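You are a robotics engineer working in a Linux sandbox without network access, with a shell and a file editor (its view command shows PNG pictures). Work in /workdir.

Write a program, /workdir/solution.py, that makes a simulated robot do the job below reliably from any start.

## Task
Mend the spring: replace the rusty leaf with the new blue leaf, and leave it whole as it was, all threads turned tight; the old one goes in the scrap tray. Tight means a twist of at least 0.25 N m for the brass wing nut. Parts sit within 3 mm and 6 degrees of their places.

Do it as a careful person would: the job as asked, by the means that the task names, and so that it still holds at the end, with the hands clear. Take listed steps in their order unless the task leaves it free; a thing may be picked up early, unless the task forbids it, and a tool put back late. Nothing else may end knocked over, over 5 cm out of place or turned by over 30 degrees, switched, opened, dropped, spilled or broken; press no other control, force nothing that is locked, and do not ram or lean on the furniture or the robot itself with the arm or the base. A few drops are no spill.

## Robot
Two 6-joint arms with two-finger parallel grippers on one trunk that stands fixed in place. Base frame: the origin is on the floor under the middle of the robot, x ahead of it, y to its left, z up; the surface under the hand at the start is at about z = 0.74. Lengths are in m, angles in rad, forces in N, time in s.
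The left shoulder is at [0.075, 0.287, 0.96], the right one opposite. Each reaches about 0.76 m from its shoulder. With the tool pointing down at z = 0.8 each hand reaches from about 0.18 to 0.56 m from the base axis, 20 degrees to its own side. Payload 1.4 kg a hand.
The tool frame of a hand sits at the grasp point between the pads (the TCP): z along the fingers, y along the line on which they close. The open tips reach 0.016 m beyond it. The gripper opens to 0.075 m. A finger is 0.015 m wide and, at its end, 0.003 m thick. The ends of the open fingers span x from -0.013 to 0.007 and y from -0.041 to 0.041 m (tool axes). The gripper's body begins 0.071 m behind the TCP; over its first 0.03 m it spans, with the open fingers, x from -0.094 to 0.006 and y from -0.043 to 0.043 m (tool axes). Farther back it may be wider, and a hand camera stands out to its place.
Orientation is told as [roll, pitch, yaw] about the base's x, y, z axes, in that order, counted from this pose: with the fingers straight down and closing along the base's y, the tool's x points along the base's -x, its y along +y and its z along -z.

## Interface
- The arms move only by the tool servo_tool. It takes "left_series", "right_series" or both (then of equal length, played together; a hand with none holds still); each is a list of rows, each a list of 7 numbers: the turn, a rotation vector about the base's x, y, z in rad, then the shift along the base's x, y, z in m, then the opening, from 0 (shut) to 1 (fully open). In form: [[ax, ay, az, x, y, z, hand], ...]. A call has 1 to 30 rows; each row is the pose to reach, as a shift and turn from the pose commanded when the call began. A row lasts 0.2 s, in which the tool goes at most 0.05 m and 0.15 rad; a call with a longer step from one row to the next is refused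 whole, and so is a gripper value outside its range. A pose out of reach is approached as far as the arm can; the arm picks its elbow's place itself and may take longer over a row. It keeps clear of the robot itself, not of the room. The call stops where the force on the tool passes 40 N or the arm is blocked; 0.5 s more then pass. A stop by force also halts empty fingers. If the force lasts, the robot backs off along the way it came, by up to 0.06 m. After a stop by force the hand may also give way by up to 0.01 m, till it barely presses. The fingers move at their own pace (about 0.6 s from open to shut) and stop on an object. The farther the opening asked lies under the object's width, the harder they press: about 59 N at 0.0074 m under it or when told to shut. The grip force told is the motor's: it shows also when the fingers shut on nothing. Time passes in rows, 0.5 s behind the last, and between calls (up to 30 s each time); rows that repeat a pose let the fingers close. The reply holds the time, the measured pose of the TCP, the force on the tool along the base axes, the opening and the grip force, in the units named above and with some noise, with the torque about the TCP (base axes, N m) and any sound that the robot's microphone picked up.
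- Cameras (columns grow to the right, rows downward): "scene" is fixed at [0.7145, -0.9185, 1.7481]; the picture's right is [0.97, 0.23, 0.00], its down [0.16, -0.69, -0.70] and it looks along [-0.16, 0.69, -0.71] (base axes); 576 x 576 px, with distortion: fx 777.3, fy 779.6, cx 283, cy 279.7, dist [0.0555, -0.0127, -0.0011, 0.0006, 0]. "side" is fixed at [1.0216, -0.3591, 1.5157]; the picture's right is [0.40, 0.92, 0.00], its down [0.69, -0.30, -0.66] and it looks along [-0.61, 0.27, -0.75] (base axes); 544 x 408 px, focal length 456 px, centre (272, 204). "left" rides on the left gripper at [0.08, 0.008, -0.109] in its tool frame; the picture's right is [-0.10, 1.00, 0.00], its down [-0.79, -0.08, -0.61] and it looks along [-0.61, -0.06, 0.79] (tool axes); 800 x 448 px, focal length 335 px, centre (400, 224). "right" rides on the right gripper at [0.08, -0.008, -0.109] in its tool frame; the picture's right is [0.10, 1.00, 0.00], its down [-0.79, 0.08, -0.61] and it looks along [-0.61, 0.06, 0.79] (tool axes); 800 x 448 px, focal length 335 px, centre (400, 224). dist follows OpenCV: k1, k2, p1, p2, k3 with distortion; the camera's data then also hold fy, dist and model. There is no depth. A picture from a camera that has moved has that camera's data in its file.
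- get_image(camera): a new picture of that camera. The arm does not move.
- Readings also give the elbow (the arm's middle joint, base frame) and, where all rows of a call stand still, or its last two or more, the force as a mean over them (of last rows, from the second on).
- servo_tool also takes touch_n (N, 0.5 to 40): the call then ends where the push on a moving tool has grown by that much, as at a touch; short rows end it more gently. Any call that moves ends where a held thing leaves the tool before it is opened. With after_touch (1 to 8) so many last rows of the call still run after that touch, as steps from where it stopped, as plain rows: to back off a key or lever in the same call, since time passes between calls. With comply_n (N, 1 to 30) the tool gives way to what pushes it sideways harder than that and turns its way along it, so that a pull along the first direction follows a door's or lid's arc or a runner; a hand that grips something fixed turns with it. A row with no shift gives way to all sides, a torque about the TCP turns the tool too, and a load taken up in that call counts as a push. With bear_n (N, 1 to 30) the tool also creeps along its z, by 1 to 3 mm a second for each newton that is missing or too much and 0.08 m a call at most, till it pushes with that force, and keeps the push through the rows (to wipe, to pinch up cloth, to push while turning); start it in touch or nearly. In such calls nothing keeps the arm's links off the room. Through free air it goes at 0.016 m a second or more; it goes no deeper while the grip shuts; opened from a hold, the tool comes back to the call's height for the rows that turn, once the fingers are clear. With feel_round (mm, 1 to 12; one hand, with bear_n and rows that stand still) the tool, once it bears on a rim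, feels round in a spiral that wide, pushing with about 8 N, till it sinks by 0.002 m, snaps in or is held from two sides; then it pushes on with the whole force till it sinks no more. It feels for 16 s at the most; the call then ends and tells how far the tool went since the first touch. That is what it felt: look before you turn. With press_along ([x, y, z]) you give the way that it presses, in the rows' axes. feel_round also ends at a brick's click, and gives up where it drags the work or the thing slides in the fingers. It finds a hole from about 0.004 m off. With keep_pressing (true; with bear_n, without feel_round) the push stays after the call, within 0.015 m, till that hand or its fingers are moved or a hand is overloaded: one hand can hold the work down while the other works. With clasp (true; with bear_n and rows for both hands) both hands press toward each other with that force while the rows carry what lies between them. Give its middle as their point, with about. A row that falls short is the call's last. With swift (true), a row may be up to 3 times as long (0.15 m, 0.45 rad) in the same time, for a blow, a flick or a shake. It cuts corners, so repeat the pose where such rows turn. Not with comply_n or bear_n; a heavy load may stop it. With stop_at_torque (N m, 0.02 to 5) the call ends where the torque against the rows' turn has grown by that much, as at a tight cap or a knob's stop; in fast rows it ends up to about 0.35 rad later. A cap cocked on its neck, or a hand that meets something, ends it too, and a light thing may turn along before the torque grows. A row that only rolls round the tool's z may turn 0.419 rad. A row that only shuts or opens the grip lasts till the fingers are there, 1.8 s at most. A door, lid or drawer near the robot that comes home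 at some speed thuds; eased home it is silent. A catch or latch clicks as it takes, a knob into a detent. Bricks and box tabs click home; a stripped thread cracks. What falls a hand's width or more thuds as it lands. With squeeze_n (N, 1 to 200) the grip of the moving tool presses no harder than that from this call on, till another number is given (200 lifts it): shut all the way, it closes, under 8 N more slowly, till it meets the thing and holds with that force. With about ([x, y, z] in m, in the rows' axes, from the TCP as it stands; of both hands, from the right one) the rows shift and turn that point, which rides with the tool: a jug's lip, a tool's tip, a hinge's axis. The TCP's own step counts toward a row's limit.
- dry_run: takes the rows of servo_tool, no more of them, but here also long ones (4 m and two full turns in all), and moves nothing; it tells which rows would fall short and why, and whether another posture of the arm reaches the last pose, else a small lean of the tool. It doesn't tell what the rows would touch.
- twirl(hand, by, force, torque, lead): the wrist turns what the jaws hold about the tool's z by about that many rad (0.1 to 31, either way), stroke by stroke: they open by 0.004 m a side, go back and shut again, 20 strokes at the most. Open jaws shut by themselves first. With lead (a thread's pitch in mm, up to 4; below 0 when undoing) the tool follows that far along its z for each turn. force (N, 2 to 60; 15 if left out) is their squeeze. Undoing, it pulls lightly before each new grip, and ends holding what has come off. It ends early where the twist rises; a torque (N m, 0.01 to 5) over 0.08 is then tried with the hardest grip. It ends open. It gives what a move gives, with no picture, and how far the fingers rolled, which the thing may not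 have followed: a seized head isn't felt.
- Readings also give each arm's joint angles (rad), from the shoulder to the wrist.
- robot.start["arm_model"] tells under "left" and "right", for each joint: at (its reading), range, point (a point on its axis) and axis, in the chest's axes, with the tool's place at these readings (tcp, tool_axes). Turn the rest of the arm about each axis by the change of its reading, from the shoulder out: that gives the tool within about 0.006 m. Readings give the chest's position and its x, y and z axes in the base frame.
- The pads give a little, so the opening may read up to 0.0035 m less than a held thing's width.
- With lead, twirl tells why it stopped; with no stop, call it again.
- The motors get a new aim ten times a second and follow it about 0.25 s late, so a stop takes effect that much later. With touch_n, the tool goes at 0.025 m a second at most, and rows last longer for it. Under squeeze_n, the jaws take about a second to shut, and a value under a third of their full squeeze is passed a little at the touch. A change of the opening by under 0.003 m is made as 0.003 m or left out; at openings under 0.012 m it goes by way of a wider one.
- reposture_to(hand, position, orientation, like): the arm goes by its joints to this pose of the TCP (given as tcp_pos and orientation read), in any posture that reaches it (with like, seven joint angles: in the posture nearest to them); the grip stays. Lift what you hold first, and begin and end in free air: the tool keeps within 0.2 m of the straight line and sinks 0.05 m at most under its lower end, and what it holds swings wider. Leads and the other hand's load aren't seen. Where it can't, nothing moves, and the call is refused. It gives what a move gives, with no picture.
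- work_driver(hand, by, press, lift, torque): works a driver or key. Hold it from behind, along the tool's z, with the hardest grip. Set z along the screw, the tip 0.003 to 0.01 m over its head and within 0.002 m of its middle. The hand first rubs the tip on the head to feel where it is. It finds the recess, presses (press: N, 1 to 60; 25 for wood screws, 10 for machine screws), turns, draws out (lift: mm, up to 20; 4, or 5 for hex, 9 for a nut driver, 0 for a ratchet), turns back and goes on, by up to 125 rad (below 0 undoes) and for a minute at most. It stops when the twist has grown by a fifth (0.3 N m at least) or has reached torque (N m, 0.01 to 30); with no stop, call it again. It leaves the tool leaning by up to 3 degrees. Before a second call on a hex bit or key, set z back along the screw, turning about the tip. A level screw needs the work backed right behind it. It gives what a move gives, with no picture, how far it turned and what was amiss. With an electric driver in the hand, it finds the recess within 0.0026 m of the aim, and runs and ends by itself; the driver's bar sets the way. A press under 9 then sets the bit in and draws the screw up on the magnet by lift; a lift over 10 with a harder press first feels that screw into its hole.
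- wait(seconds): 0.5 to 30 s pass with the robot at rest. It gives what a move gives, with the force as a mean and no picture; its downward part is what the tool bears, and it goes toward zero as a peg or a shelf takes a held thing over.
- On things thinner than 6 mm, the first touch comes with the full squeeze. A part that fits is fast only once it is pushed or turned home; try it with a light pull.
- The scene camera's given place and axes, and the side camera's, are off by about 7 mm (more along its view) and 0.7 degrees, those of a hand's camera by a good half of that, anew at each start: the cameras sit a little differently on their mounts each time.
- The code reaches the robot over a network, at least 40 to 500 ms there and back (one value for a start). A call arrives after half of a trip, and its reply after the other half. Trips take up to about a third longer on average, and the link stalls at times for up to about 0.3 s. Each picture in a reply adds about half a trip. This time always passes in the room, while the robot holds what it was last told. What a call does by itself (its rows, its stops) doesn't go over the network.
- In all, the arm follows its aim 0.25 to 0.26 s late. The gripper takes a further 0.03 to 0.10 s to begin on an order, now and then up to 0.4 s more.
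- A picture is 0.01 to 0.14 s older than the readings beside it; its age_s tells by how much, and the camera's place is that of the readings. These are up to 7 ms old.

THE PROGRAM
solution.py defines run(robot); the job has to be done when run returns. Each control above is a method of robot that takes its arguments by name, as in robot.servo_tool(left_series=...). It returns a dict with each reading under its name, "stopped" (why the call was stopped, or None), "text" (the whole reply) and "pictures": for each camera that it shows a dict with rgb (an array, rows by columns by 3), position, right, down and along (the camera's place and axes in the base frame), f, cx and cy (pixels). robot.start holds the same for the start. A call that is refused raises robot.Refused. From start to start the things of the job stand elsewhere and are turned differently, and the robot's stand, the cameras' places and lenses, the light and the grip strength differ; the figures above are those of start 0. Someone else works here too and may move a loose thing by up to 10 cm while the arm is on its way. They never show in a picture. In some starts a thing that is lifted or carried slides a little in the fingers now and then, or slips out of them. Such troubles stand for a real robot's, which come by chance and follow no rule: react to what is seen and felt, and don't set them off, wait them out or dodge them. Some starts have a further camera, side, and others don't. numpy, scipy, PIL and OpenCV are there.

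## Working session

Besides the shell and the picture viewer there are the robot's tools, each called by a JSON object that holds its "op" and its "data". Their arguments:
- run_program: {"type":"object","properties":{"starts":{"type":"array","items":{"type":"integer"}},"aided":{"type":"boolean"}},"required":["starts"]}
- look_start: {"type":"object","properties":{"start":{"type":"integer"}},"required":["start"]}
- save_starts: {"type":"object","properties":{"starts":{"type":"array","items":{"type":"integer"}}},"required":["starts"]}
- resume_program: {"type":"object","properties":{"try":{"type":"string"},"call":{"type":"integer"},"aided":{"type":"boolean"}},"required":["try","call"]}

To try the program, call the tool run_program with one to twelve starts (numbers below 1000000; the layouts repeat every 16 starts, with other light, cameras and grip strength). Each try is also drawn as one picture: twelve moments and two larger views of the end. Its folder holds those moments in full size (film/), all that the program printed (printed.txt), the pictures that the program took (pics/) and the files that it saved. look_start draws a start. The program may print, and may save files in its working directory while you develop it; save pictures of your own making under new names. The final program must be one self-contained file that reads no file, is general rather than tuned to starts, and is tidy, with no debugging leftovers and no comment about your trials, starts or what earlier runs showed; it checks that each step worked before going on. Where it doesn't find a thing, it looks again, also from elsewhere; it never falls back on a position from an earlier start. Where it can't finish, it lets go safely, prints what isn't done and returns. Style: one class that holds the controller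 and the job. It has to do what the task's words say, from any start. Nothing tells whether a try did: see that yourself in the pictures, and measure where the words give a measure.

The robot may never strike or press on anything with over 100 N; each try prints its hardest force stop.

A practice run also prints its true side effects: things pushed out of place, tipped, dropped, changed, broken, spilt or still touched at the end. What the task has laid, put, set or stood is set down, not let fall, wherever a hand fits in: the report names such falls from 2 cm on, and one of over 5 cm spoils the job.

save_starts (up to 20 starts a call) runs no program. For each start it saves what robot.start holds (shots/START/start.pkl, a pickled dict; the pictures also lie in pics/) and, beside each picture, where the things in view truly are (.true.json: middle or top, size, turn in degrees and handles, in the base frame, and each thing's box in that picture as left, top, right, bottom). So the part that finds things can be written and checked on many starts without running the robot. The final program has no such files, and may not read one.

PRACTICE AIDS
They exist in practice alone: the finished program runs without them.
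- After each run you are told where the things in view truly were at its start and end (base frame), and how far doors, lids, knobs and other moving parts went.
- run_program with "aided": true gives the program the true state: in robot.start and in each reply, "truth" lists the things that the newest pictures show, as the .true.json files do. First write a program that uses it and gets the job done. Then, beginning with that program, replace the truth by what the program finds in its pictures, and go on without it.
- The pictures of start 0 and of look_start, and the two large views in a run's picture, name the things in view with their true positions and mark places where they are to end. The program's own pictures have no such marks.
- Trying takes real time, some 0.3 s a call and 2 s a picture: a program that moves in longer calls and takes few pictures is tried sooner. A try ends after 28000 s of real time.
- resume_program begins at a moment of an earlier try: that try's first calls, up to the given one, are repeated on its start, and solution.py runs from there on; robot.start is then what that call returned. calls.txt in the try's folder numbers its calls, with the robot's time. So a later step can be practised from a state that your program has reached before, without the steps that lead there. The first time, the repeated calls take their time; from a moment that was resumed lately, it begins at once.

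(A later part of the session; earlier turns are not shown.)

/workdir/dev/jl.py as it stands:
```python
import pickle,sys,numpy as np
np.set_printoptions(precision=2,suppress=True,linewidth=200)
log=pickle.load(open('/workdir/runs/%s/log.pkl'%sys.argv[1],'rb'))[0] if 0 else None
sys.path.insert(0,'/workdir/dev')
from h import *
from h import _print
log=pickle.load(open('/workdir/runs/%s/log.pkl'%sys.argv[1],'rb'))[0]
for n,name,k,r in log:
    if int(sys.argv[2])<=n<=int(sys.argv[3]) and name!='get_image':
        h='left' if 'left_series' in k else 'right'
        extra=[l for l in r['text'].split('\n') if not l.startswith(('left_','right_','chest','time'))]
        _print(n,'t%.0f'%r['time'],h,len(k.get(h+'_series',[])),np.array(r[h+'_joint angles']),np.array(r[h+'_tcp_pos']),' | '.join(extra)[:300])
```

```bash
cd /workdir && cat dev/h.py dev/k.py dev/off.py dev/lg.sh dev/mont.py dev/use.sh; ls runs | tail -20
```

```text
"""dev harness: loads src, logs fits and moves"""
import sys,pickle,json,time,os,glob
sys.path.insert(0,'/workdir/dev')
SRC=''.join(open(f).read() for f in sorted(glob.glob('/workdir/src/*.py')))
open('/tmp/all_src.py','w').write(SRC)
exec(compile(SRC,'/tmp/all_src.py','exec'))
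np.set_printoptions(precision=2,suppress=True,linewidth=200)
def fmt(P):
    return '(%.1f %.1f %.1f | %s)'%(*P[:3,3],' '.join('%.1f'%a for a in Rotation.from_matrix(P[:3,:3]).as_euler('xyz',True)))
def fg(g): return '[%.1f %.1f %.1f | %.2f %.2f %.2f]'%(*g[:3],*np.degrees(g[3:]))
_print=print;QUIET=[True]
def print(*a,**k):
    if QUIET[0]:
        with open('log.txt','a') as f: _print(*a,file=f)
    else: _print(*a,**k)
FITS=[];_fit=fit
def fit(view,bodies,names,anchor,cov,riders=()):
    t=time.time();r=_fit(view,bodies,names,anchor,cov,riders);
    print('    fit',getattr(view,'tag',''),names[0],'n',len(r.points),'score %.2f agree %.2f'%(r.score,r.agreement),fg(r.step),'%.1fs'%(time.time()-t))
    if hasattr(view,'tag'):
        if not hasattr(view,'ov'): view.ov=cv2.resize((255*(view.rgb[:,:,::-1]/255.)**.8).astype(np.uint8),None,fx=2,fy=2,interpolation=cv2.INTER_CUBIC)
        for q in project(view,r.points): cv2.circle(view.ov,tuple(int(v*16) for v in (q+.5)*2-.5),14,(0,255,255) if 'stand' in names else (255,0,255),-1,cv2.LINE_AA,4)
        cv2.imwrite('ov_%s.jpg'%view.tag,view.ov,[1,88])
    return r
_rp=read_picture;TAG=[None]
def read_picture(p):
    v=_rp(p)
    if TAG[0]: v.tag=TAG[0];TAG[0]=None
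    return v
class Spy:
    def __init__(s,r,n=0): s._r=r;s.start=r.start;s.Refused=getattr(r,'Refused',Exception);s.n=n;s.log=[]
    def __getattr__(s,name):
        f=getattr(s._r,name)
        def g(**k):
            s.n+=1;r=f(**k);s.log.append((s.n,name,k,{a:b for a,b in r.items() if a not in('pictures','arm_model')}));s.last=r;return r
        return g
class Dev(SpringMender):
    verbose=True
    def look(s,camera,picture=None):
        TAG[0]='%03d_%s'%(s.robot.n+(picture is None),camera);return super().look(camera,picture)
    def truth(s):
        T=s.robot.last.get('truth',[]) if hasattr(s.robot,'last') else []
        return T
    def learn(s,node,true_pose,cov):
        if not hasattr(s,'allsight'): s.allsight=[]
        s.allsight.append(node);node.call=s.robot.n;super().learn(node,true_pose,cov)
    def measure(s,view,name,cov):
        if QUIET[0]: pickle.dump(({k:v for k,v in vars(view).items() if k not in('maps','shade','ov')},s.bodies(view),name,cov),open('m_%s_%s.pkl'%(view.tag,name.replace(' ','')),'wb'))
        r=super().measure(view,name,cov);print('    meas',name,r,fmt(s.place_of(name)),('in hand '+fmt(s.parts[name].pose)) if any(a.held==name for a in s.arms.values()) else '');return r
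    def drive(s,hand,*goals,**k):
        r=super().drive(hand,*goals,**k)
        if s.verbose or r: print('  #%d t%.0f %s -> (%.0f %.0f %.0f) off'%(s.robot.n,s.reply['time'],hand[0],*goals[-1][:3,3]),fg(gap(goals[-1],s.tool(hand))),'F',(s.base[:3,:3]@s.reply[hand+'_force']).round(0),'M',(s.base[:3,:3]@s.reply[hand+'_moment']).round(2),'w %.1f'%s.arms[hand].width,r or '')
        return r
    def set_opening(s,hand,o):
        super().set_opening(hand,o);w=s.arms[hand].width;print('  #%d open %s %.0f -> %.1f f %.0f'%(s.robot.n,hand,o,w,s.reply[hand+'_grasp_force']));return w
    def checkpoint(s,name):
        print('== checkpoint',name,'call',s.robot.n)
        pickle.dump((s.robot.n,{k:v for k,v in s.__dict__.items() if k!='robot'}),open('cp_%s.pkl'%name,'wb'))
    @classmethod
    def restore(cls,robot,path):
        n,d=pickle.load(open(path,'rb'));s=cls.__new__(cls);s.__dict__.update(d);s.robot=Spy(robot,n)
        fresh=SpringMender(type('R',(),{'start':pickle.load(open('/workdir/shots/0/start.pkl','rb'))}))
        for k,p in fresh.parts.items():
            for a in ('pose','fitted','spot'): setattr(p,a,getattr(s.parts[k],a))
            if k=='nut' and hasattr(s.parts[k],'grips'): p.grips=s.parts[k].grips;p.fitters=[s.strokes.hand]
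        s.parts=fresh.parts
        for k,v in fresh.__dict__.items(): s.__dict__.setdefault(k,v)
        for h in HANDS:
            for k,v in vars(fresh.arms[h]).items(): vars(s.arms[h]).setdefault(k,v)
        return s
    def dump(s): pickle.dump((s.robot.log,getattr(s,'allsight',[]),s.base,s.arms),open('log.pkl','wb'))
"""full flow with logs and a checkpoint after each step; resumes from /workdir/dev/from.txt if robot.start is not a true start"""
from h import *
from h import _print
import traceback
class K(Dev):
    first=0
    def steps(s):
        def wrap(k,title,step):
            def go():
                print('=== step',k,title);step();s.checkpoint(str(k+1));_print('%d:#%d'%(k,s.robot.n),end=' ');s.dump()
            return title,go
        return [wrap(k,*e) for k,e in enumerate(super().steps())][s.first:s.last]
    def attempt(s,action):
        def go():
            try: action()
            except Exception as e:
                print('!! #%d'%s.robot.n,traceback.format_exc());_print('[#%d %s]'%(s.robot.n,str(e)[:90]),end=' ');raise
        return super().attempt(go)
def run(robot):
    t=time.time()
    if robot.start['time']>1:
        path,first,*last=open('/workdir/dev/from.txt').read().split()
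        s=K.restore(robot,path);s.first=int(first);s.last=int(last[0]) if last else 99
    else: s=K(Spy(robot));s.last=99
    try: s.mend()
    finally: s.dump();_print('t=%.0f real=%.0f'%(s.reply['time'],time.time()-t))
from h import *
QUIET[0]=False
class NoRobot:
    start={}
def load(L,name='survey'):
    n=96+L if L>=4 else 112+L
    f=glob.glob('/workdir/runs/0[12]?_start%d/cp_%s.pkl'%(n,name))[0]
    s=Dev.restore(NoRobot(),f);fresh=SpringMender(type('R',(),{'start':pickle.load(open('/workdir/shots/%d/start.pkl'%L,'rb'))}))
    for k,p in fresh.parts.items(): p.pose=s.parts[k].pose
    s.parts=fresh.parts
    for k,v in fresh.__dict__.items(): s.__dict__.setdefault(k,v)
    return s
def px(p): return np.c_[(p[:,0]+520)*.5,(380-p[:,1])*.5]
def plan(s,extra=()):
    t=s.table();f=s.obstacles()
    im=np.zeros(t.shape+(3,),np.uint8)+60;im[t]=(170,200,220);im[f[:,:,25]<1]=(120,120,120)
    im=cv2.resize(im.transpose(1,0,2)[::-1],None,fx=2,fy=2,interpolation=cv2.INTER_NEAREST)[70:70+370].copy()
    col={'stand':(0,120,0),'rusty leaf':(0,80,180),'short leaf':(0,0,0),'blue leaf':(255,60,0),'nut':(0,180,220),'left pin':(0,0,255),'right pin':(0,0,255),'tray':(255,255,255)}
    for n,p in s.parts.items():
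        for P,th in((p.pose,-1),(p.spot,1)):
            if P is not None: cv2.drawContours(im,[cv2.convexHull(px(carry(P,p.shape.corners)).astype(np.int32))],0,col[n],th)
    for pts,c in extra: cv2.drawContours(im,[cv2.convexHull(px(pts).astype(np.int32))],0,c,1)
    return im
def stored(f):
    v,b,name,cov=pickle.load(open(f,'rb'));v=SimpleNamespace(**v);v.maps=material_maps(v.rgb);v.shade=np.sqrt(v.rgb.astype(np.float32)+4)*16;del v.tag
    return v,b,name,cov
# lg.sh RUN FROM TO : log between two calls, compact
awk -v a=$2 -v b=$3 '/^  #/{n=substr($1,2)+0} /^    fit [0-9]/{n=substr($2,1,3)+0; if(length($2)>9&&substr($2,4,1)!="_")n=substr($2,1,4)+0} n>=a&&n<=b' /workdir/runs/$1/log.txt | grep "^  #\|^    fit\|^    meas\|^Trouble\|^===\|^  plan" | sed 's/^ *//;s/_left//;s/  */ /g;s/score /s/;s/agree /a/;s/ [0-9.]*s$//;s/ t[0-9]* / /;s/ M \[[^]]*\]//;s/\([0-9]\)\.\([] ]\)/\1\2/g;s/ | [-0-9. ]*\] F/] F/' | cut -c1-${4:-130}
import cv2,sys,numpy as np
def mont(files,out,cols=2,scale=1.0,crop=None):
    import os
    ims=[]
    if os.path.exists(out): os.remove(out)
    files=[f for f in files if not isinstance(f,str) or os.path.exists(f)]
    for f in files:
        im=cv2.imread(f) if isinstance(f,str) else f
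        if crop: im=im[crop[1]:crop[3],crop[0]:crop[2]]
        im=cv2.resize(im,None,fx=scale,fy=scale,interpolation=cv2.INTER_CUBIC if scale>=1 else cv2.INTER_AREA)
        if isinstance(f,str): cv2.putText(im,f.split('/')[-1][:-4],(5,18),0,.6,(0,255,255),2)
        ims.append(im)
    h=max(i.shape[0] for i in ims);w=max(i.shape[1] for i in ims)
    rows=-(-len(ims)//cols); C=np.zeros((h*rows,w*cols,3),np.uint8)
    for k,i in enumerate(ims): C[k//cols*h:k//cols*h+i.shape[0],k%cols*w:k%cols*w+i.shape[1]]=i
    cv2.imwrite(out,C)
if __name__=='__main__':
    a=sys.argv[1:]; crop=None
    if ',' in a[3]: crop=[int(x) for x in a.pop(3).split(',')]
    mont(a[3:],'/workdir/view/'+a[0]+'.png',int(a[1]),float(a[2]),crop)
printf "import sys\nsys.path.insert(0,'/workdir/dev')\nfrom $1 import run\n" > /workdir/solution.py
024_start4
025_start4
026_start4
027_start4
028_start4
029_start4
030_start4
031_start4
032_start208
032_start209
032_start213
032_start214
033_start210
033_start211
033_start215
033_start217
033_start218
033_start219
033_start220
033_start223
```

```bash
cd /workdir && sh dev/lg.sh 033_start211 174 260 170 | head -120
```

```text
fit 174 stand n 605 s0.85 a0.69 [-0.3 -1.3 0.3 | 0.07 0.13 0.36]
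fit 174 short leaf n 278 s0.92 a0.96 [0.4 0.6 -0.2 | 0.01 0.16 -0.47]
meas short leaf True (-42.8 -97.9 11.0 | 0.0 0.2 -0.9) 
=== step 6 put the rusty leaf in the tray
#175 l -> (-8 0 118) off [0.0 -2.8 -0.9] F [ 1 -0 2] w 52.7 
fit 176 stand n 233 s0.84 a0.79 [-1.9 0.4 0.4 | -0.15 -0.04 0.30]
fit 176 rusty leaf n 220 s0.98 a0.93 [-0.9 0.2 0.7 | -0.28 -0.04 0.10]
meas rusty leaf True (-0.9 0.2 84.7 | -0.3 -0.0 0.1) 
#177 l -> (-9 0 95) off [0.7 -1.1 0.4] F [ 1 -0 1] w 52.7 
#178 open left 0 -> 34.7 f 58
#179 l -> (-8 -1 131) off [-3.7 -5.2 -2.3] F [ 2 4 -8] w 34.7 
#180 l -> (248 -137 77) off [-2.5 -5.4 2.7] F [-1 -0 -4] w 34.7 
fit 181 stand n 164 s0.87 a0.54 [2.3 -2.1 4.9 | 0.31 -0.39 0.20]
fit 181 rusty leaf n 284 s0.95 a0.80 [-0.3 -0.2 0.6 | -0.36 -0.40 -0.30]
meas rusty leaf True (252.1 -142.9 69.4 | -1.1 0.6 -1.2) in hand (1.6 -0.2 12.1 | 179.4 -39.6 -179.6)
fit 181 tray n 756 s0.91 a0.48 [-2.1 -0.9 1.4 | -0.06 -1.01 0.91]
meas tray True (267.0 -137.8 1.4 | -0.1 -1.0 0.7) 
#182 l -> (246 -138 68) off [-2.3 -0.7 3.0] F [-0 -0 -4] w 34.7 
#183 l -> (246 -138 65) off [-3.0 -0.6 1.8] F [ 1 0 -4] w 34.7 
#184 l -> (246 -138 61) off [-3.4 -1.5 -3.2] F [-4 -1 -3] w 34.7 
#185 l -> (246 -138 51) off [-3.4 -0.3 -0.1] F [-4 -1 -3] w 34.7 
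#186 l -> (246 -138 45) off [0.1 -0.5 1.8] F [-4 -0 -3] w 34.7 
#187 l -> (245 -138 41) off [2.3 0.2 3.8] F [-1 -1 -2] w 34.7 
#188 l -> (246 -138 39) off [2.7 -0.0 4.2] F [-1 -1 -2] w 34.7 
#189 l -> (246 -138 37) off [2.8 0.2 2.6] F [ 0 0 -3] w 34.7 
#190 l -> (246 -137 36) off [2.3 0.6 2.5] F [ 1 0 -1] w 34.7 
#191 l -> (247 -138 36) off [2.3 0.1 2.6] F [-7 -2 -2] w 34.7 
#192 l -> (245 -138 36) off [3.5 1.0 3.3] F [ 3 1 -5] w 34.7 
#193 l -> (246 -137 36) off [2.0 0.6 2.6] F [-1 -0 -2] w 34.7 
#194 l -> (246 -138 31) off [2.3 -0.1 6.0] F [-2 -0 4] w 34.7 
#195 open left 53 -> 52.7 f 0
#196 l -> (249 -137 68) off [4.1 0.5 -1.9] F [ 0 0 -2] w 52.7 
fit 197 stand n 175 s0.79 a0.61 [1.1 -1.8 3.8 | 0.38 -0.50 -0.55]
fit 197 rusty leaf n 217 s0.91 a0.29 [-4.8 0.6 0.1 | -0.00 0.00 0.15]
meas rusty leaf False (254.9 -138.0 21.4 | 0.0 0.0 0.5) 
Trouble: the rusty leaf is not where it was
#199 l -> (253 -137 101) off [3.0 0.5 -1.9] F [ 2 1 -2] w 52.7 
=== step 6 put the rusty leaf in the tray
#200 l -> (-70 -20 210) off [-1.1 -2.6 -1.9] F [-2 -1 -3] w 52.7 
fit 201 stand n 638 s0.90 a0.81 [-1.4 1.0 -0.2 | -0.06 -0.05 0.24]
#202 l -> (-148 -119 254) off [3.2 -2.5 -2.2] F [2 1 1] w 52.7 
fit 203 stand n 715 s0.88 a0.81 [-0.1 -0.5 -0.3 | 0.01 0.11 -0.08]
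#205 l -> (-242 -58 254) off [-2.1 -3.8 -3.3] F [1 1 1] w 52.7 
fit 206 stand n 460 s0.88 a0.82 [1.9 1.6 -0.4 | -0.15 0.42 -0.00]
#207 l -> (-228 -65 264) off [0.6 -1.6 -3.1] F [-2 -2 -1] w 52.7 
fit 208_scene stand n 472 s0.85 a0.76 [-11.9 -9.5 13.3 | 0.16 -0.39 1.61]
fit 209_right stand n 343 s0.78 a0.86 [1.6 -1.6 -1.0 | 0.08 0.06 0.20]
fit 210 stand n 461 s0.86 a0.79 [0.5 -0.4 -0.3 | 0.08 0.16 -0.01]
fit 211_side stand n 244 s0.80 a0.81 [-21.3 -5.0 -4.3 | -0.11 -0.42 2.28]
fit 201 rusty leaf n 272 s0.52 a0.18 [0.4 -1.0 -0.0 | -0.15 0.03 4.06]
meas rusty leaf False (0.0 0.0 84.0 | 0.0 0.0 0.0) 
fit 201 rusty leaf n 271 s0.53 a0.19 [0.4 0.5 -8.9 | 6.03 2.31 9.08]
meas rusty leaf False (0.0 0.0 84.0 | 0.0 0.0 0.0) 
Trouble: the rusty leaf is nowhere to be seen
=== step 6 put the rusty leaf in the tray
#213 l -> (-70 -20 210) off [0.5 -0.6 -1.4] F [-3 -1 -2] w 52.7 
fit 214 stand n 662 s0.89 a0.80 [0.4 0.3 -1.1 | -0.22 -0.14 -0.12]
#215 l -> (-149 -119 254) off [2.7 -1.8 -0.8] F [4 1 1] w 52.7 
fit 216 stand n 722 s0.87 a0.80 [-0.1 0.2 -0.1 | 0.10 -0.03 0.01]
#218 l -> (-242 -58 254) off [-2.9 -3.3 -1.5] F [1 2 2] w 52.7 
fit 219 stand n 462 s0.88 a0.83 [1.2 0.7 -0.4 | -0.09 0.22 -0.02]
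#220 l -> (-228 -65 264) off [-0.2 -1.7 -2.6] F [-2 -2 -1] w 52.7 
fit 221_scene stand n 472 s0.85 a0.75 [-11.9 -9.5 13.5 | 0.14 -0.41 1.67]
fit 222_right stand n 343 s0.78 a0.86 [1.1 -1.0 -0.7 | 0.08 0.05 0.11]
fit 223 stand n 456 s0.86 a0.79 [0.2 -0.1 -0.2 | 0.02 0.10 -0.01]
fit 224_side stand n 244 s0.80 a0.85 [-21.7 -4.4 -4.8 | 0.02 -0.39 2.30]
fit 214 rusty leaf n 230 s0.56 a0.16 [1.6 0.5 2.5 | 0.03 -0.15 8.88]
meas rusty leaf False (0.0 0.0 84.0 | 0.0 0.0 0.0) 
fit 214 rusty leaf n 228 s0.56 a0.18 [0.2 -0.0 5.3 | 2.43 -3.49 8.46]
meas rusty leaf False (0.0 0.0 84.0 | 0.0 0.0 0.0) 
Trouble: the rusty leaf is nowhere to be seen
=== step 6 put the rusty leaf in the tray
#226 l -> (-70 -20 210) off [0.5 -0.8 -1.2] F [-3 -3 -1] w 52.7 
fit 227 stand n 659 s0.89 a0.82 [0.5 0.3 -0.9 | -0.10 -0.10 -0.06]
#228 l -> (-149 -119 254) off [3.7 -1.5 0.7] F [3 1 1] w 52.7 
fit 229 stand n 715 s0.89 a0.81 [-0.2 0.2 -0.3 | 0.05 -0.01 -0.02]
#231 l -> (-242 -58 253) off [-2.5 -3.1 -0.7] F [0 2 1] w 52.7 
fit 232 stand n 463 s0.88 a0.83 [1.1 0.5 -0.1 | -0.03 0.24 0.01]
#233 l -> (-228 -65 264) off [-0.1 -1.0 -0.6] F [-1 -2 -2] w 52.7 
fit 234_scene stand n 472 s0.85 a0.76 [-12.0 -9.4 13.5 | 0.16 -0.42 1.70]
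fit 235_right stand n 342 s0.78 a0.85 [0.9 -0.8 -0.5 | 0.07 0.05 0.08]
fit 236 stand n 454 s0.86 a0.80 [0.4 0.0 -0.4 | 0.06 0.08 0.01]
fit 237_side stand n 244 s0.80 a0.84 [-21.4 -4.8 -4.2 | 0.11 -0.42 2.27]
fit 227 rusty leaf n 222 s0.56 a0.20 [-1.1 0.6 -0.6 | -0.05 0.20 8.78]
meas rusty leaf False (0.0 0.0 84.0 | 0.0 0.0 0.0) 
fit 227 rusty leaf n 246 s0.56 a0.16 [0.3 -1.0 5.4 | -1.04 -0.17 8.40]
meas rusty leaf False (0.0 0.0 84.0 | 0.0 0.0 0.0) 
Trouble: the rusty leaf is nowhere to be seen
=== step 6 put the rusty leaf in the tray
#239 l -> (-70 -20 210) off [0.3 -0.7 -0.6] F [-2 -2 -0] w 52.7 
fit 240 stand n 658 s0.88 a0.81 [0.4 0.0 -0.7 | -0.10 -0.01 -0.07]
#241 l -> (-149 -119 254) off [3.6 -1.3 1.5] F [2 1 1] w 52.7 
fit 242 stand n 717 s0.89 a0.80 [0.1 0.2 -0.2 | 0.02 -0.03 0.02]
#243 l -> (-242 -58 253) off [58.8 -82.9 1.1] F [2 1 1] w 52.7 the left hand fell short
Trouble: the left hand fell short
#245 l -> (-184 -141 290) off [-0.4 -0.1 -34.6] F [2 0 0] w 52.7 the left hand fell short
=== step 6 put the rusty leaf in the tray
#246 l -> (-70 -20 210) off [-4.0 1.3 1.0] F [-3 -3 -1] w 52.7 
fit 247 stand n 650 s0.89 a0.81 [-0.5 1.0 -0.7 | -0.18 -0.16 0.20]
#248 l -> (-149 -119 254) off [-0.7 -0.5 2.1] F [1 0 1] w 52.7 
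fit 249 stand n 723 s0.88 a0.78 [-0.0 -0.2 -0.0 | 0.03 0.01 -0.06]
#251 l -> (-242 -58 253) off [-5.8 -1.6 0.6] F [1 4 2] w 52.7 
fit 252 stand n 465 s0.87 a0.80 [0.8 0.1 -0.2 | -0.02 0.15 -0.03]
#253 l -> (-228 -65 264) off [-2.9 -0.0 1.7] F [ 0 0 -1] w 52.7 
fit 254_scene stand n 472 s0.85 a0.75 [-12.0 -9.3 13.6 | 0.19 -0.43 1.71]
fit 255_right stand n 343 s0.78 a0.86 [0.6 -0.5 -0.5 | 0.05 0.02 0.06]
fit 256 stand n 461 s0.86 a0.79 [0.3 -0.5 -0.1 | 0.10 0.01 -0.00]
fit 257_side stand n 246 s0.80 a0.83 [-21.1 -5.0 -3.7 | 0.12 -0.50 2.19]
fit 247 rusty leaf n 234 s0.55 a0.16 [-0.9 0.7 -0.7 | 0.10 0.60 10.09]
meas rusty leaf False (0.0 0.0 84.0 | 0.0 0.0 0.0) 
fit 247 rusty leaf n 330 s0.55 a0.23 [-0.2 -0.4 5.6 | 3.90 -0.31 10.60]
meas rusty leaf False (0.0 0.0 84.0 | 0.0 0.0 0.0) 
Trouble: the rusty leaf is nowhere to be seen
=== step 6 put the rusty leaf in the tray
#259 l -> (-70 -20 210) off [-1.4 -0.9 -2.6] F [-3 -3 -2] w 52.7 
fit 260 stand n 666 s0.89 a0.81 [0.4 0.4 -0.8 | -0.11 -0.06 -0.08]
fit 260 rusty leaf n 248 s0.54 a0.18 [-0.3 -0.5 -0.9 | -0.03 0.70 4.58]
meas rusty leaf False (0.0 0.0 84.0 | 0.0 0.0 0.0) 
fit 260 rusty leaf n 121 s0.55 a0.23 [0.2 -0.2 -11.3 | -4.06 2.36 9.87]
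meas rusty leaf False (0.0 0.0 84.0 | 0.0 0.0 0.0) 
```

```bash
cd /workdir && R=runs/033_start211; python3 dev/mont.py a 2 0.5 $R/ov_181_left.jpg $R/ov_197_left.jpg $R/ov_208_scene.jpg $R/ov_209_right.jpg $R/ov_211_side.jpg $R/ov_201_left.jpg; python3 dev/jl.py 033_start211 241 246; grep -n "force\|blocked" $R/log.txt | head
```

```text
241 t532 left 15 [ 0.4   0.07  0.    1.77  1.52  1.8  -0.85] [0.28 0.28 1.  ] left joints allow a turn about the tool's z of: [0.349, -2.269] | stops so far: 1, the hardest at 40 N
243 t534 left 30 [ 0.36 -0.06  0.    1.9   1.52  1.76 -0.67] [0.24 0.29 1.  ] left hand out of reach, approached as far as the arm can: row 5 (row 5: joint 4 at its end (1 is at the shoulder); short by 0.006 m and 0.105 rad) | left joints allow a turn about the tool's z of: [0.175, -1.745] | stops so far: 1, the hardest at 40 N
244 t536 right 0 [-0.26 -0.08  0.    1.8   1.32  1.53 -0.19] [ 0.28 -0.36  1.  ] stops so far: 1, the hardest at 40 N
245 t537 left 5 [ 0.36 -0.07  0.    1.9   1.53  1.76 -0.67] [0.24 0.29 1.  ] left hand out of reach, approached as far as the arm can: row 1 (row 1: joint 4 at its end (1 is at the shoulder); short by 0.008 m and 0.017 rad) | left joints allow a turn about the tool's z of: [0.175, -1.745] | stops so far: 1, the hardest at 40 N
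246 t541 left 16 [0.02 0.31 0.   1.57 1.11 1.6  0.01] [0.4  0.3  0.95] left joints allow a turn about the tool's z of: [2.094, -2.094] | stops so far: 1, the hardest at 40 N
```

View /workdir/view/a.png

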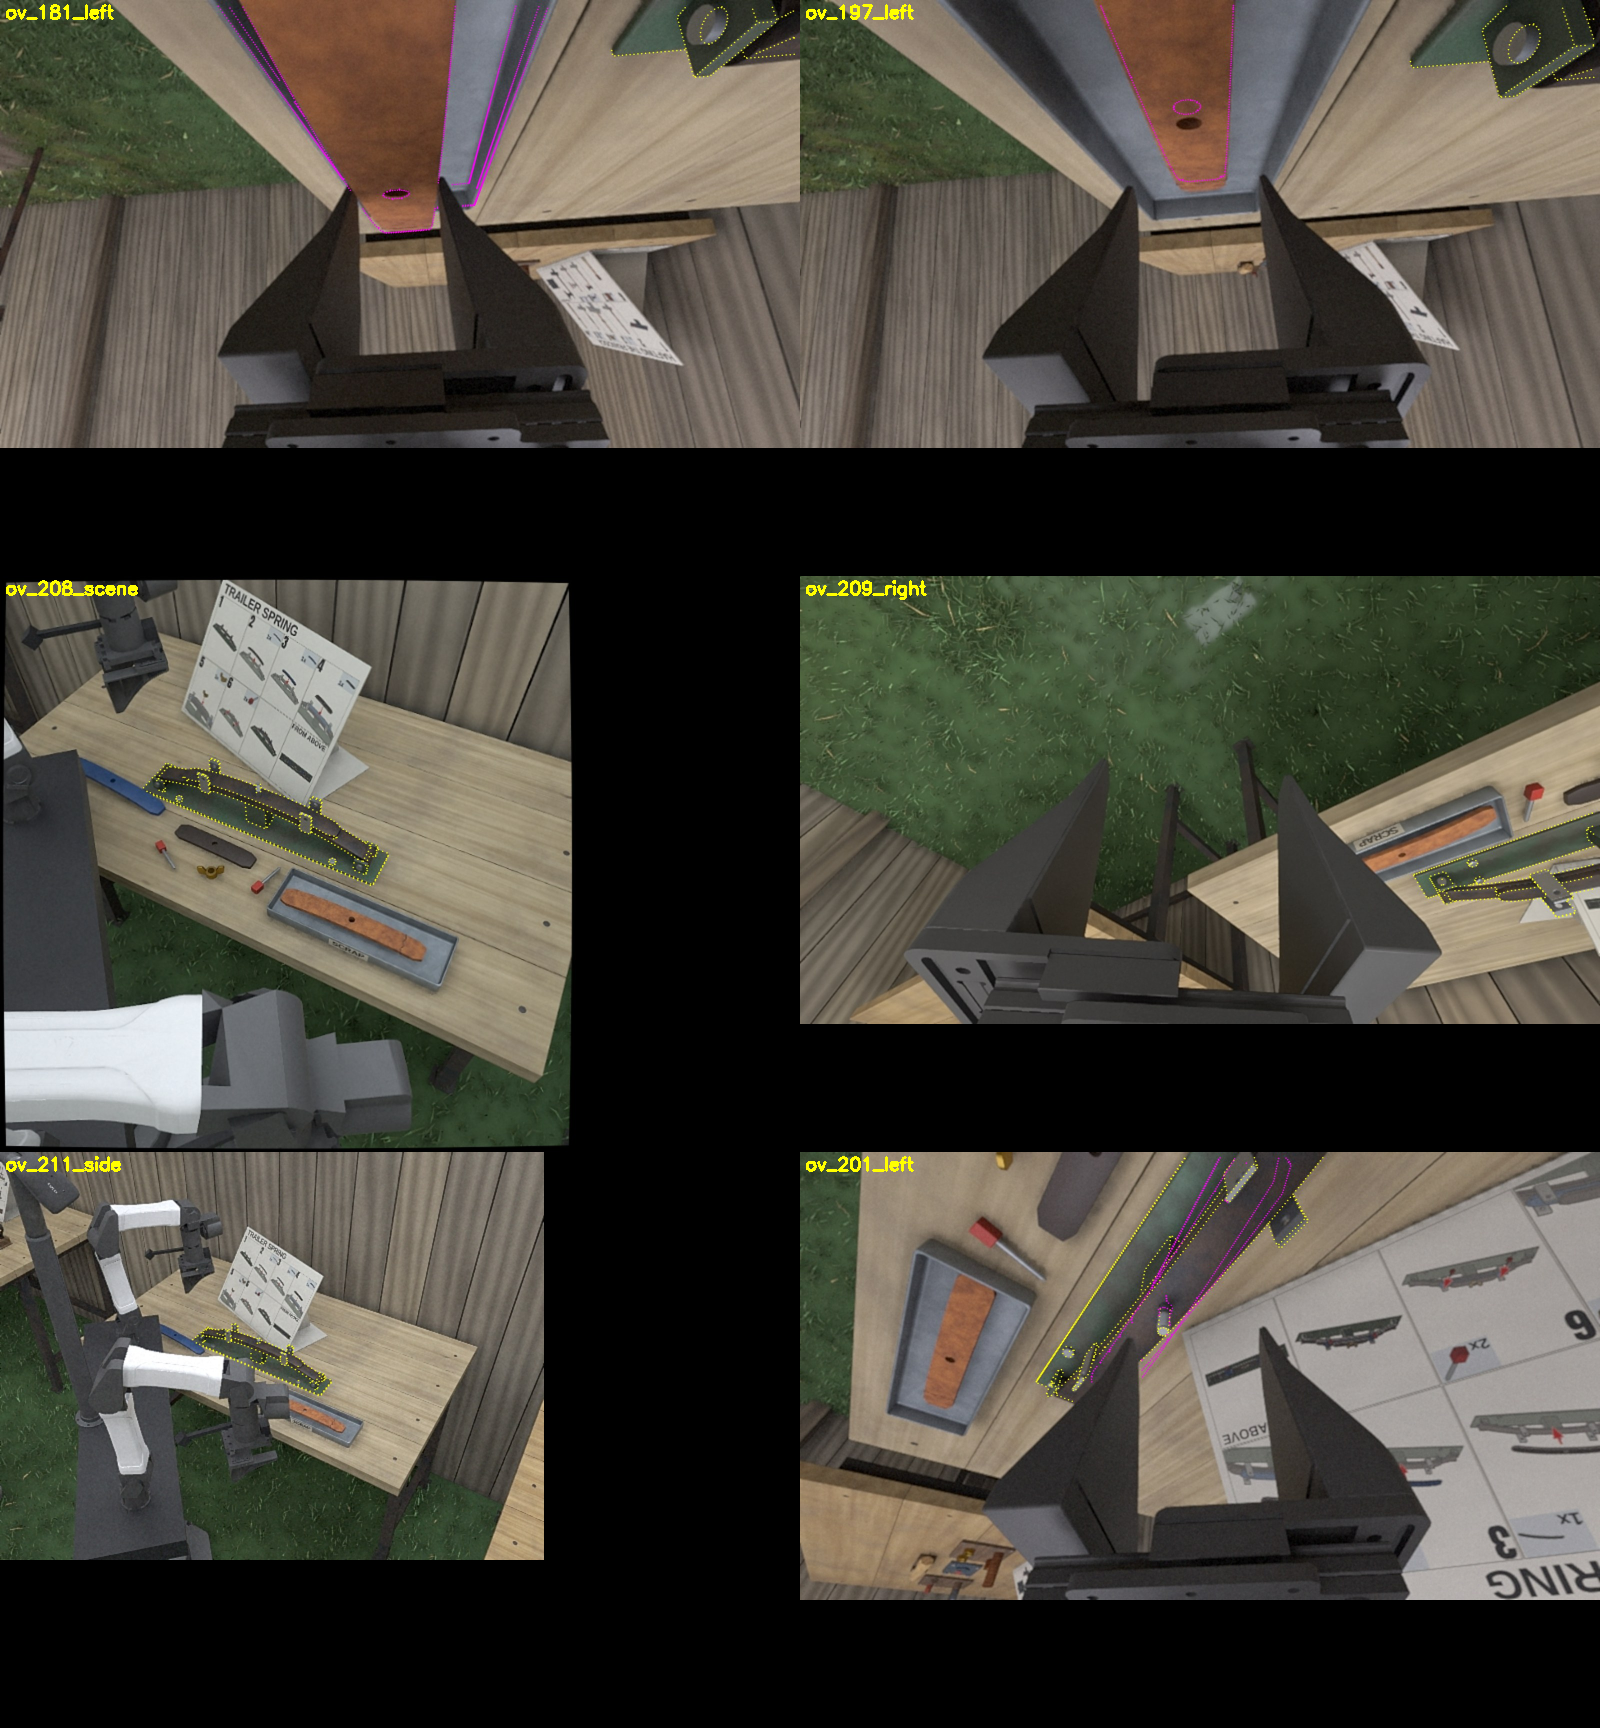

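```bash
cd /workdir && grep -l "left the tool" runs/*/log.txt; grep -B2 "left the tool" runs/*/log.txt | grep "#" | grep -v "!!" | sed 's/runs.//;s/log.txt//;s/ M \[[^]]*\]//' | cut -c1-190 | head -50; ls runs/033_start215
```

```text
runs/032_start208/log.txt
runs/032_start214/log.txt
runs/033_start215/log.txt
runs/033_start223/log.txt
032_start208/-  #284 t634 l -> (-167 -99 25) off [-0.1 1.4 -0.6 | -0.00 -0.05 0.01] F [-2.  1.  1.] w 52.9 
032_start208/-  #285 open left 0 -> 34.7 f 58
032_start208/:  #286 t638 l -> (-169 -99 59) off [12.5 -0.3 8.2 | 0.12 -2.69 -0.22] F [-0. -0.  0.] w 0.0 stopped in row 9 (left hand): the held thing left the tool; the commanded pose is no
032_start208/-  #361 t758 l -> (-5 1 96) off [0.3 1.0 0.3 | -0.06 0.02 -0.24] F [ 1.  1. -2.] w 52.9 
032_start208/-  #362 open left 0 -> 34.7 f 59
032_start208/:  #363 t762 l -> (-6 -1 132) off [10.2 1.7 20.8 | 0.35 -3.36 -0.36] F [ 2.  0. -1.] w 24.9 stopped in row 8 (left hand): the held thing left the tool; the commanded pose is now
032_start214/-  #249 open left 0 -> 34.8 f 57
032_start214/-  #250 t664 l -> (-182 -122 60) off [-1.3 0.5 0.2 | 0.04 0.01 -0.07] F [-0. -1. -7.] w 34.8 
032_start214/:  #251 t667 l -> (-4 -45 137) off [-100.0 -60.3 -22.8 | 0.33 -2.88 -16.70] F [ 0. -1. -0.] w 0.0 stopped in row 4 (left hand): the held thing left the tool; the commanded pose 
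033_start215/-  #279 t620 l -> (14 -96 21) off [1.0 -0.1 0.0 | -0.04 -0.17 0.02] F [ 0. -1.  2.] w 61.8 
033_start215/-  #280 open left 0 -> 19.7 f 57
033_start215/:  #281 t624 l -> (15 -95 56) off [-0.9 -0.2 -3.0 | 0.13 0.27 -0.09] F [ 0. -1.  0.] w 0.0 stopped in row 8 (left hand): the held thing left the tool; the commanded pose is now 
033_start223/:  #174 t411 l -> (-18 -195 45) off [31.9 88.5 85.5 | -2.25 1.22 35.78] F [-0.  1. -1.] w 0.0 stopped in row 8 (left hand): the held thing left the tool; the commanded pose is n
calls.txt
cp_1.pkl
cp_2.pkl
cp_3.pkl
cp_4.pkl
cp_5.pkl
cp_6.pkl
cp_7.pkl
cp_8.pkl
cp_9.pkl
film
film.png
log.pkl
log.txt
m_003_left_tray.pkl
m_012_left_blueleaf.pkl
m_015_left_blueleaf.pkl
m_017_left_blueleaf.pkl
m_027_left_blueleaf.pkl
m_029_left_leftpin.pkl
m_034_left_leftpin.pkl
m_041_left_leftpin.pkl
m_044_right_rightpin.pkl
m_049_right_rightpin.pkl
m_057_right_rightpin.pkl
m_060_left_nut.pkl
m_068_left_nut.pkl
m_075_left_nut.pkl
m_082_left_nut.pkl
m_089_left_nut.pkl
m_096_left_nut.pkl
m_104_left_nut.pkl
m_111_left_nut.pkl
m_119_left_nut.pkl
m_128_left_nut.pkl
m_137_left_nut.pkl
m_146_left_nut.pkl
m_156_left_nut.pkl
m_162_left_nut.pkl
m_164_left_nut.pkl
m_172_left_nut.pkl
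m_174_left_shortleaf.pkl
m_179_left_shortleaf.pkl
m_188_left_shortleaf.pkl
m_190_left_rustyleaf.pkl
m_195_left_rustyleaf.pkl
m_195_left_tray.pkl
m_205_left_rustyleaf.pkl
m_207_left_blueleaf.pkl
m_209_left_blueleaf.pkl
m_214_left_blueleaf.pkl
m_216_left_blueleaf.pkl
m_227_left_blueleaf.pkl
m_235_left_blueleaf.pkl
m_237_left_shortleaf.pkl
m_239_left_shortleaf.pkl
m_241_left_shortleaf.pkl
m_243_left_shortleaf.pkl
m_248_left_shortleaf.pkl
m_250_left_shortleaf.pkl
m_262_left_shortleaf.pkl
m_274_left_shortleaf.pkl
m_276_left_nut.pkl
m_278_left_nut.pkl
m_286_left_nut.pkl
m_288_left_nut.pkl
m_298_left_nut.pkl
m_302_left_nut.pkl
m_304_left_nut.pkl
m_314_left_nut.pkl
m_318_left_nut.pkl
m_320_left_nut.pkl
m_330_left_nut.pkl
m_334_left_nut.pkl
m_336_left_nut.pkl
m_341_scene_nut.pkl
m_342_right_nut.pkl
m_343_left_nut.pkl
m_344_side_nut.pkl
m_347_left_nut.pkl
m_349_left_nut.pkl
m_359_left_nut.pkl
m_363_left_nut.pkl
m_365_left_nut.pkl
m_375_left_nut.pkl
m_379_left_nut.pkl
m_381_left_nut.pkl
m_391_left_nut.pkl
ov_000_left.jpg
ov_000_right.jpg
ov_003_left.jpg
ov_005_left.jpg
ov_008_left.jpg
ov_010_scene.jpg
ov_011_right.jpg
ov_012_left.jpg
ov_013_side.jpg
ov_015_left.jpg
ov_017_left.jpg
ov_027_left.jpg
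ov_029_left.jpg
ov_034_left.jpg
ov_041_left.jpg
ov_044_right.jpg
ov_049_right.jpg
ov_057_right.jpg
ov_060_left.jpg
ov_068_left.jpg
ov_075_left.jpg
ov_082_left.jpg
ov_089_left.jpg
ov_096_left.jpg
ov_104_left.jpg
ov_111_left.jpg
ov_119_left.jpg
ov_128_left.jpg
ov_137_left.jpg
ov_146_left.jpg
ov_156_left.jpg
ov_162_left.jpg
ov_164_left.jpg
ov_172_left.jpg
ov_174_left.jpg
ov_179_left.jpg
ov_188_left.jpg
ov_190_left.jpg
ov_195_left.jpg
ov_205_left.jpg
ov_207_left.jpg
ov_209_left.jpg
ov_214_left.jpg
ov_216_left.jpg
ov_227_left.jpg
ov_235_left.jpg
ov_237_left.jpg
ov_239_left.jpg
ov_241_left.jpg
ov_243_left.jpg
ov_248_left.jpg
ov_250_left.jpg
ov_262_left.jpg
ov_274_left.jpg
ov_276_left.jpg
ov_278_left.jpg
ov_286_left.jpg
ov_288_left.jpg
ov_291_left.jpg
ov_293_scene.jpg
ov_294_right.jpg
ov_295_left.jpg
ov_296_side.jpg
ov_298_left.jpg
ov_302_left.jpg
ov_304_left.jpg
ov_307_left.jpg
ov_309_scene.jpg
ov_310_right.jpg
ov_311_left.jpg
ov_312_side.jpg
ov_314_left.jpg
ov_318_left.jpg
ov_320_left.jpg
ov_323_left.jpg
ov_325_scene.jpg
ov_326_right.jpg
ov_327_left.jpg
ov_328_side.jpg
ov_330_left.jpg
ov_334_left.jpg
ov_336_left.jpg
ov_339_left.jpg
ov_341_scene.jpg
ov_342_right.jpg
ov_343_left.jpg
ov_344_side.jpg
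ov_347_left.jpg
ov_349_left.jpg
ov_352_left.jpg
ov_354_scene.jpg
ov_355_right.jpg
ov_356_left.jpg
ov_357_side.jpg
ov_359_left.jpg
ov_363_left.jpg
ov_365_left.jpg
ov_368_left.jpg
ov_370_scene.jpg
ov_371_right.jpg
ov_372_left.jpg
ov_373_side.jpg
ov_375_left.jpg
ov_379_left.jpg
ov_381_left.jpg
ov_384_left.jpg
ov_386_scene.jpg
ov_387_right.jpg
ov_388_left.jpg
ov_389_side.jpg
ov_391_left.jpg
pics
printed.txt
solution.py
```

```bash
cd /workdir && sh dev/lg.sh 033_start215 274 310 150 | head -60; echo; sh dev/lg.sh 033_start218 10 50 150 | head -70
```

```text
fit 274 stand n 294 s0.88 a0.67 [-0.9 2.2 -2.5 | 0.16 -0.98 0.23]
fit 274 short leaf n 216 s0.96 a0.90 [-0.4 -0.3 1.5 | -0.51 0.61 -0.07]
meas short leaf True (-0.4 -0.3 93.5 | -0.5 0.6 0.0) 
=== step 9 screw the nut tight
#275 l -> (14 -97 91) off [2.6 -0.0 1.0] F [1 0 1] w 61.8 
fit 276 stand n 1386 s0.86 a0.70 [0.0 -0.9 -0.7 | -0.22 0.04 -0.18]
fit 276 nut n 145 s0.96 a0.78 [0.0 -0.0 -0.0 | -0.04 0.08 0.06]
meas nut True (14.3 -94.7 -0.0 | -0.0 0.1 90.3) 
#277 l -> (14 -96 45) off [1.5 -0.1 0.5] F [ 1 -0 1] w 61.8 
fit 278 stand n 1194 s0.80 a0.75 [-0.3 1.0 -0.0 | -0.06 -0.06 0.26]
fit 278 nut n 166 s0.98 a0.73 [0.1 0.2 -0.1 | 0.07 -0.05 -0.31]
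meas nut True (14.1 -94.5 -0.1 | 0.1 -0.0 90.0) 
#279 l -> (14 -96 21) off [1.0 -0.1 0.0] F [ 0 -1 2] w 61.8 
#280 open left 0 -> 19.7 f 57
#281 l -> (15 -95 56) off [-0.9 -0.2 -3.0] F [ 0 -1 0] w 0.0 stopped in row 8 (left hand): the held thing left the tool; the commanded pose is now the
Trouble: stopped in row 8 (left hand): the held thing left the tool; the commanded pose is now the measured one
#283 open left 62 -> 62.4 f 0
#284 l -> (14 -96 88) off [-0.7 0.0 -0.3] F [ 1 1 -2] w 62.4 
=== step 9 screw the nut tight
#285 l -> (-70 -20 210) off [0.2 -0.3 0.5] F [ 1 -0 -1] w 62.4 
fit 286 stand n 841 s0.90 a0.81 [0.3 0.1 -0.7 | -0.01 -0.29 -0.04]
#287 l -> (-183 -12 253) off [0.1 -0.6 1.8] F [-1 0 -1] w 62.4 
fit 288 stand n 382 s0.89 a0.90 [0.3 0.5 0.5 | -0.05 0.14 0.01]
#290 l -> (-276 50 253) off [-0.1 1.1 2.0] F [1 2 1] w 62.4 
fit 291 stand n 182 s0.80 a0.80 [0.7 0.6 1.2 | 0.02 -0.46 0.23]
#292 l -> (-262 43 263) off [0.8 0.5 1.3] F [-1 -0 -1] w 62.4 
fit 293_scene stand n 482 s0.87 a0.74 [-14.3 11.3 -10.4 | 0.37 0.33 1.28]
fit 294_right stand n 507 s0.78 a0.76 [1.4 1.7 -1.5 | -0.01 0.15 0.27]
fit 295 stand n 714 s0.86 a0.80 [1.6 -0.3 -2.2 | 0.14 -0.11 -0.10]
fit 296_side stand n 218 s0.79 a0.76 [-0.1 23.3 8.5 | 0.11 1.28 1.09]
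fit 286 nut n 115 s0.71 a0.30 [-14.6 -2.7 0.0 | -0.01 0.00 10.54]
meas nut False (-13.5 -93.5 0.0 | 0.0 0.0 -96.0) 
fit 288 nut n 61 s0.79 a0.52 [-15.3 -4.0 -0.0 | -0.01 -0.01 11.13]
meas nut True (-17.4 -79.4 -0.0 | -0.0 -0.0 -84.9) 
#297 l -> (-17 -81 91) off [0.7 -0.6 0.0] F [ 0 -1 1] w 62.4 
fit 298 stand n 1445 s0.84 a0.68 [-0.4 0.5 -0.3 | 0.00 0.07 0.05]
fit 298 nut n 150 s0.73 a0.33 [2.5 0.8 0.0 | 0.04 0.04 26.43]
meas nut False (-17.4 -79.4 0.0 | 0.0 0.0 -84.9) 
fit 298 nut n 133 s0.76 a0.32 [3.7 -0.5 0.0 | -0.05 0.00 -0.95]
meas nut False (-12.9 -94.4 0.0 | 0.0 0.0 88.0) 
Trouble: the nut is not where it was
#300 l -> (-16 -82 126) off [-0.8 -0.4 -1.5] F [-1 0 -2] w 62.4 
=== step 9 screw the nut tight
#301 l -> (-70 -20 210) off [-1.1 -0.0 -0.6] F [-0 -0 -2] w 62.4 
fit 302 stand n 852 s0.89 a0.82 [0.0 -0.1 -0.4 | -0.05 -0.20 -0.01]
#303 l -> (-183 -13 253) off [-0.1 -0.3 1.2] F [ 2 1 -0] w 62.4 
fit 304 stand n 381 s0.88 a0.89 [0.5 0.4 0.5 | -0.02 0.12 0.01]
#306 l -> (-276 50 253) off [-0.6 0.9 0.6] F [0 1 0] w 62.4 
fit 307 stand n 182 s0.80 a0.81 [-0.0 0.5 1.2 | -0.02 -0.56 0.22]
#308 l -> (-262 43 263) off [0.1 -0.2 0.3] F [-2 1 -2] w 62.4 
fit 309_scene stand n 482 s0.87 a0.75 [-14.6 11.3 -10.2 | 0.36 0.29 1.23]
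fit 310_right stand n 508 s0.79 a0.75 [0.8 1.1 -1.1 | 0.03 0.06 0.08]
fit 302 nut n 119 s0.71 a0.25 [-15.4 -2.6 -0.0 | -0.02 -0.03 8.17]
meas nut False (-13.5 -93.5 0.0 | 0.0 0.0 -96.0) 
fit 304 nut n 61 s0.79 a0.54 [-15.5 -3.8 -0.0 | -0.01 -0.00 10.33]
meas nut True (-17.1 -79.2 -0.0 | -0.0 -0.0 -85.7) 

fit 010_scene stand n 536 s0.86 a0.77 [1.3 -17.4 3.9 | -0.55 -0.25 1.71]
fit 011_right stand n 614 s0.82 a0.94 [0.7 -1.9 -1.9 | -0.76 -0.76 -0.07]
fit 012 stand n 985 s0.83 a0.74 [3.3 -2.5 -1.6 | 0.49 0.26 -0.13]
fit 013_side stand n 243 s0.75 a0.79 [-3.9 -4.2 -1.2 | -0.56 -0.18 2.49]
fit 013_side tray n 232 s0.93 a0.92 [11.1 -1.8 -0.0 | 0.07 -0.03 -0.24]
meas tray True (267.1 -135.8 -0.0 | 0.1 -0.0 -0.2) 
=== step 1 make room
#14 r -> (-193 -103 90) off [-0.7 -0.3 1.0] F [-0 -0 1] w 44.9 
fit 015_right stand n 321 s0.90 a0.72 [-7.0 4.2 3.4 | 0.35 0.71 0.54]
fit 015_right blue leaf n 255 s0.98 a0.93 [0.4 0.8 0.3 | 0.04 0.04 -0.28]
meas blue leaf True (-195.5 -104.4 17.7 | 0.0 0.0 -172.7) 
#16 r -> (-194 -104 44) off [-0.5 -0.0 2.2] F [-1 5 1] w 44.9 
fit 017_right stand n 399 s0.89 a0.65 [-1.6 0.2 -0.2 | 0.13 0.19 0.61]
fit 017_right blue leaf n 290 s0.96 a0.92 [0.2 0.4 0.5 | 0.08 0.09 -0.48]
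meas blue leaf True (-195.6 -104.9 17.9 | 0.1 0.1 -173.2) 
#18 r -> (-194 -105 40) off [0.8 0.0 5.7] F [0 0 1] w 44.9 the right hand fell short
Trouble: the right hand fell short
#20 r -> (-193 -105 81) off [1.4 -1.4 -2.8] F [-1 1 -2] w 44.9 
=== step 1 make room
#21 r -> (-194 -105 90) off [0.3 -2.3 -3.4] F [-1 2 0] w 44.9 
fit 022_right stand n 326 s0.90 a0.72 [0.9 0.2 1.2 | 0.08 -0.06 -0.23]
fit 022_right blue leaf n 256 s0.98 a0.93 [0.0 -0.3 0.4 | 0.07 -0.11 0.25]
meas blue leaf True (-195.6 -104.6 17.8 | 0.1 -0.1 -172.9) 
#23 r -> (-194 -104 44) off [-0.2 0.1 1.5] F [ 0 -1 1] w 44.9 
fit 024_right stand n 378 s0.85 a0.65 [1.1 0.8 -1.2 | -0.07 0.24 0.34]
fit 024_right blue leaf n 288 s0.97 a0.92 [-0.3 0.6 0.6 | 0.07 0.21 -0.47]
meas blue leaf True (-195.3 -105.2 18.0 | 0.1 0.2 -173.4) 
#25 r -> (-194 -105 40) off [-0.8 -0.9 -0.2] F [-1 -0 0] w 44.9 
#26 r -> (-194 -105 20) off [0.3 0.6 0.5] F [0 1 2] w 44.9 
#27 open right 0 -> 34.9 f 54
#28 r -> (-153 -125 26) off [0.8 1.7 2.9] F [ 1 -4 -4] w 34.9 
#29 r -> (-153 -125 23) off [-0.9 0.9 2.1] F [-1 0 -4] w 34.9 
#30 r -> (-153 -125 22) off [-0.3 0.1 0.3] F [ 0 -2 -4] w 34.9 
#31 r -> (-153 -125 17) off [0.0 -1.1 3.3] F [ 1 -1 4] w 34.9 
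#32 open right 45 -> 44.7 f 0
#33 r -> (-153 -127 54) off [0.7 -0.4 -2.7] F [ 1 -2 -1] w 44.9 
fit 034_right stand n 471 s0.79 a0.59 [2.2 0.5 2.0 | 0.09 -0.13 -0.71]
fit 034_right blue leaf n 280 s0.97 a0.97 [-0.6 -0.2 0.3 | 0.03 0.29 0.55]
meas blue leaf True (-154.9 -125.9 17.7 | 0.0 0.3 167.4) 
Trouble: there is no room to turn the nut
#36 r -> (-155 -128 85) off [0.3 -0.5 -1.2] F [-0 2 -2] w 44.9 
=== step 1 make room
Trouble: there is no room to turn the nut
#38 r -> (-155 -128 119) off [0.5 -0.1 -0.8] F [ 0 -1 -2] w 44.9 
=== step 1 make room
Trouble: there is no room to turn the nut
#40 r -> (-155 -128 153) off [-0.0 -0.7 -2.0] F [ 0 1 -2] w 44.9 
=== step 1 make room
Trouble: there is no room to turn the nut
#42 r -> (-154 -129 186) off [-0.4 -0.0 -1.4] F [ 1 1 -1] w 44.9 
=== step 1 make room
Trouble: there is no room to turn the nut
#44 r -> (-155 -129 220) off [0.2 -0.3 -1.3] F [ 0 -3 -2] w 44.9 
=== step 1 make room
Trouble: there is no room to turn the nut
#46 r -> (-155 -129 254) off [0.9 -0.2 0.2] F [ 1 -6 -2] w 44.9 
=== step 1 make room
Trouble: there is no room to turn the nut
#48 r -> (-154 -129 289) off [-3.9 15.3 1.1] F [ 1 -5 -3] w 44.9 
#49 r -> (155 -420 267) off [-1.3 -1.4 0.5] F [1 2 1] w 44.9 
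```

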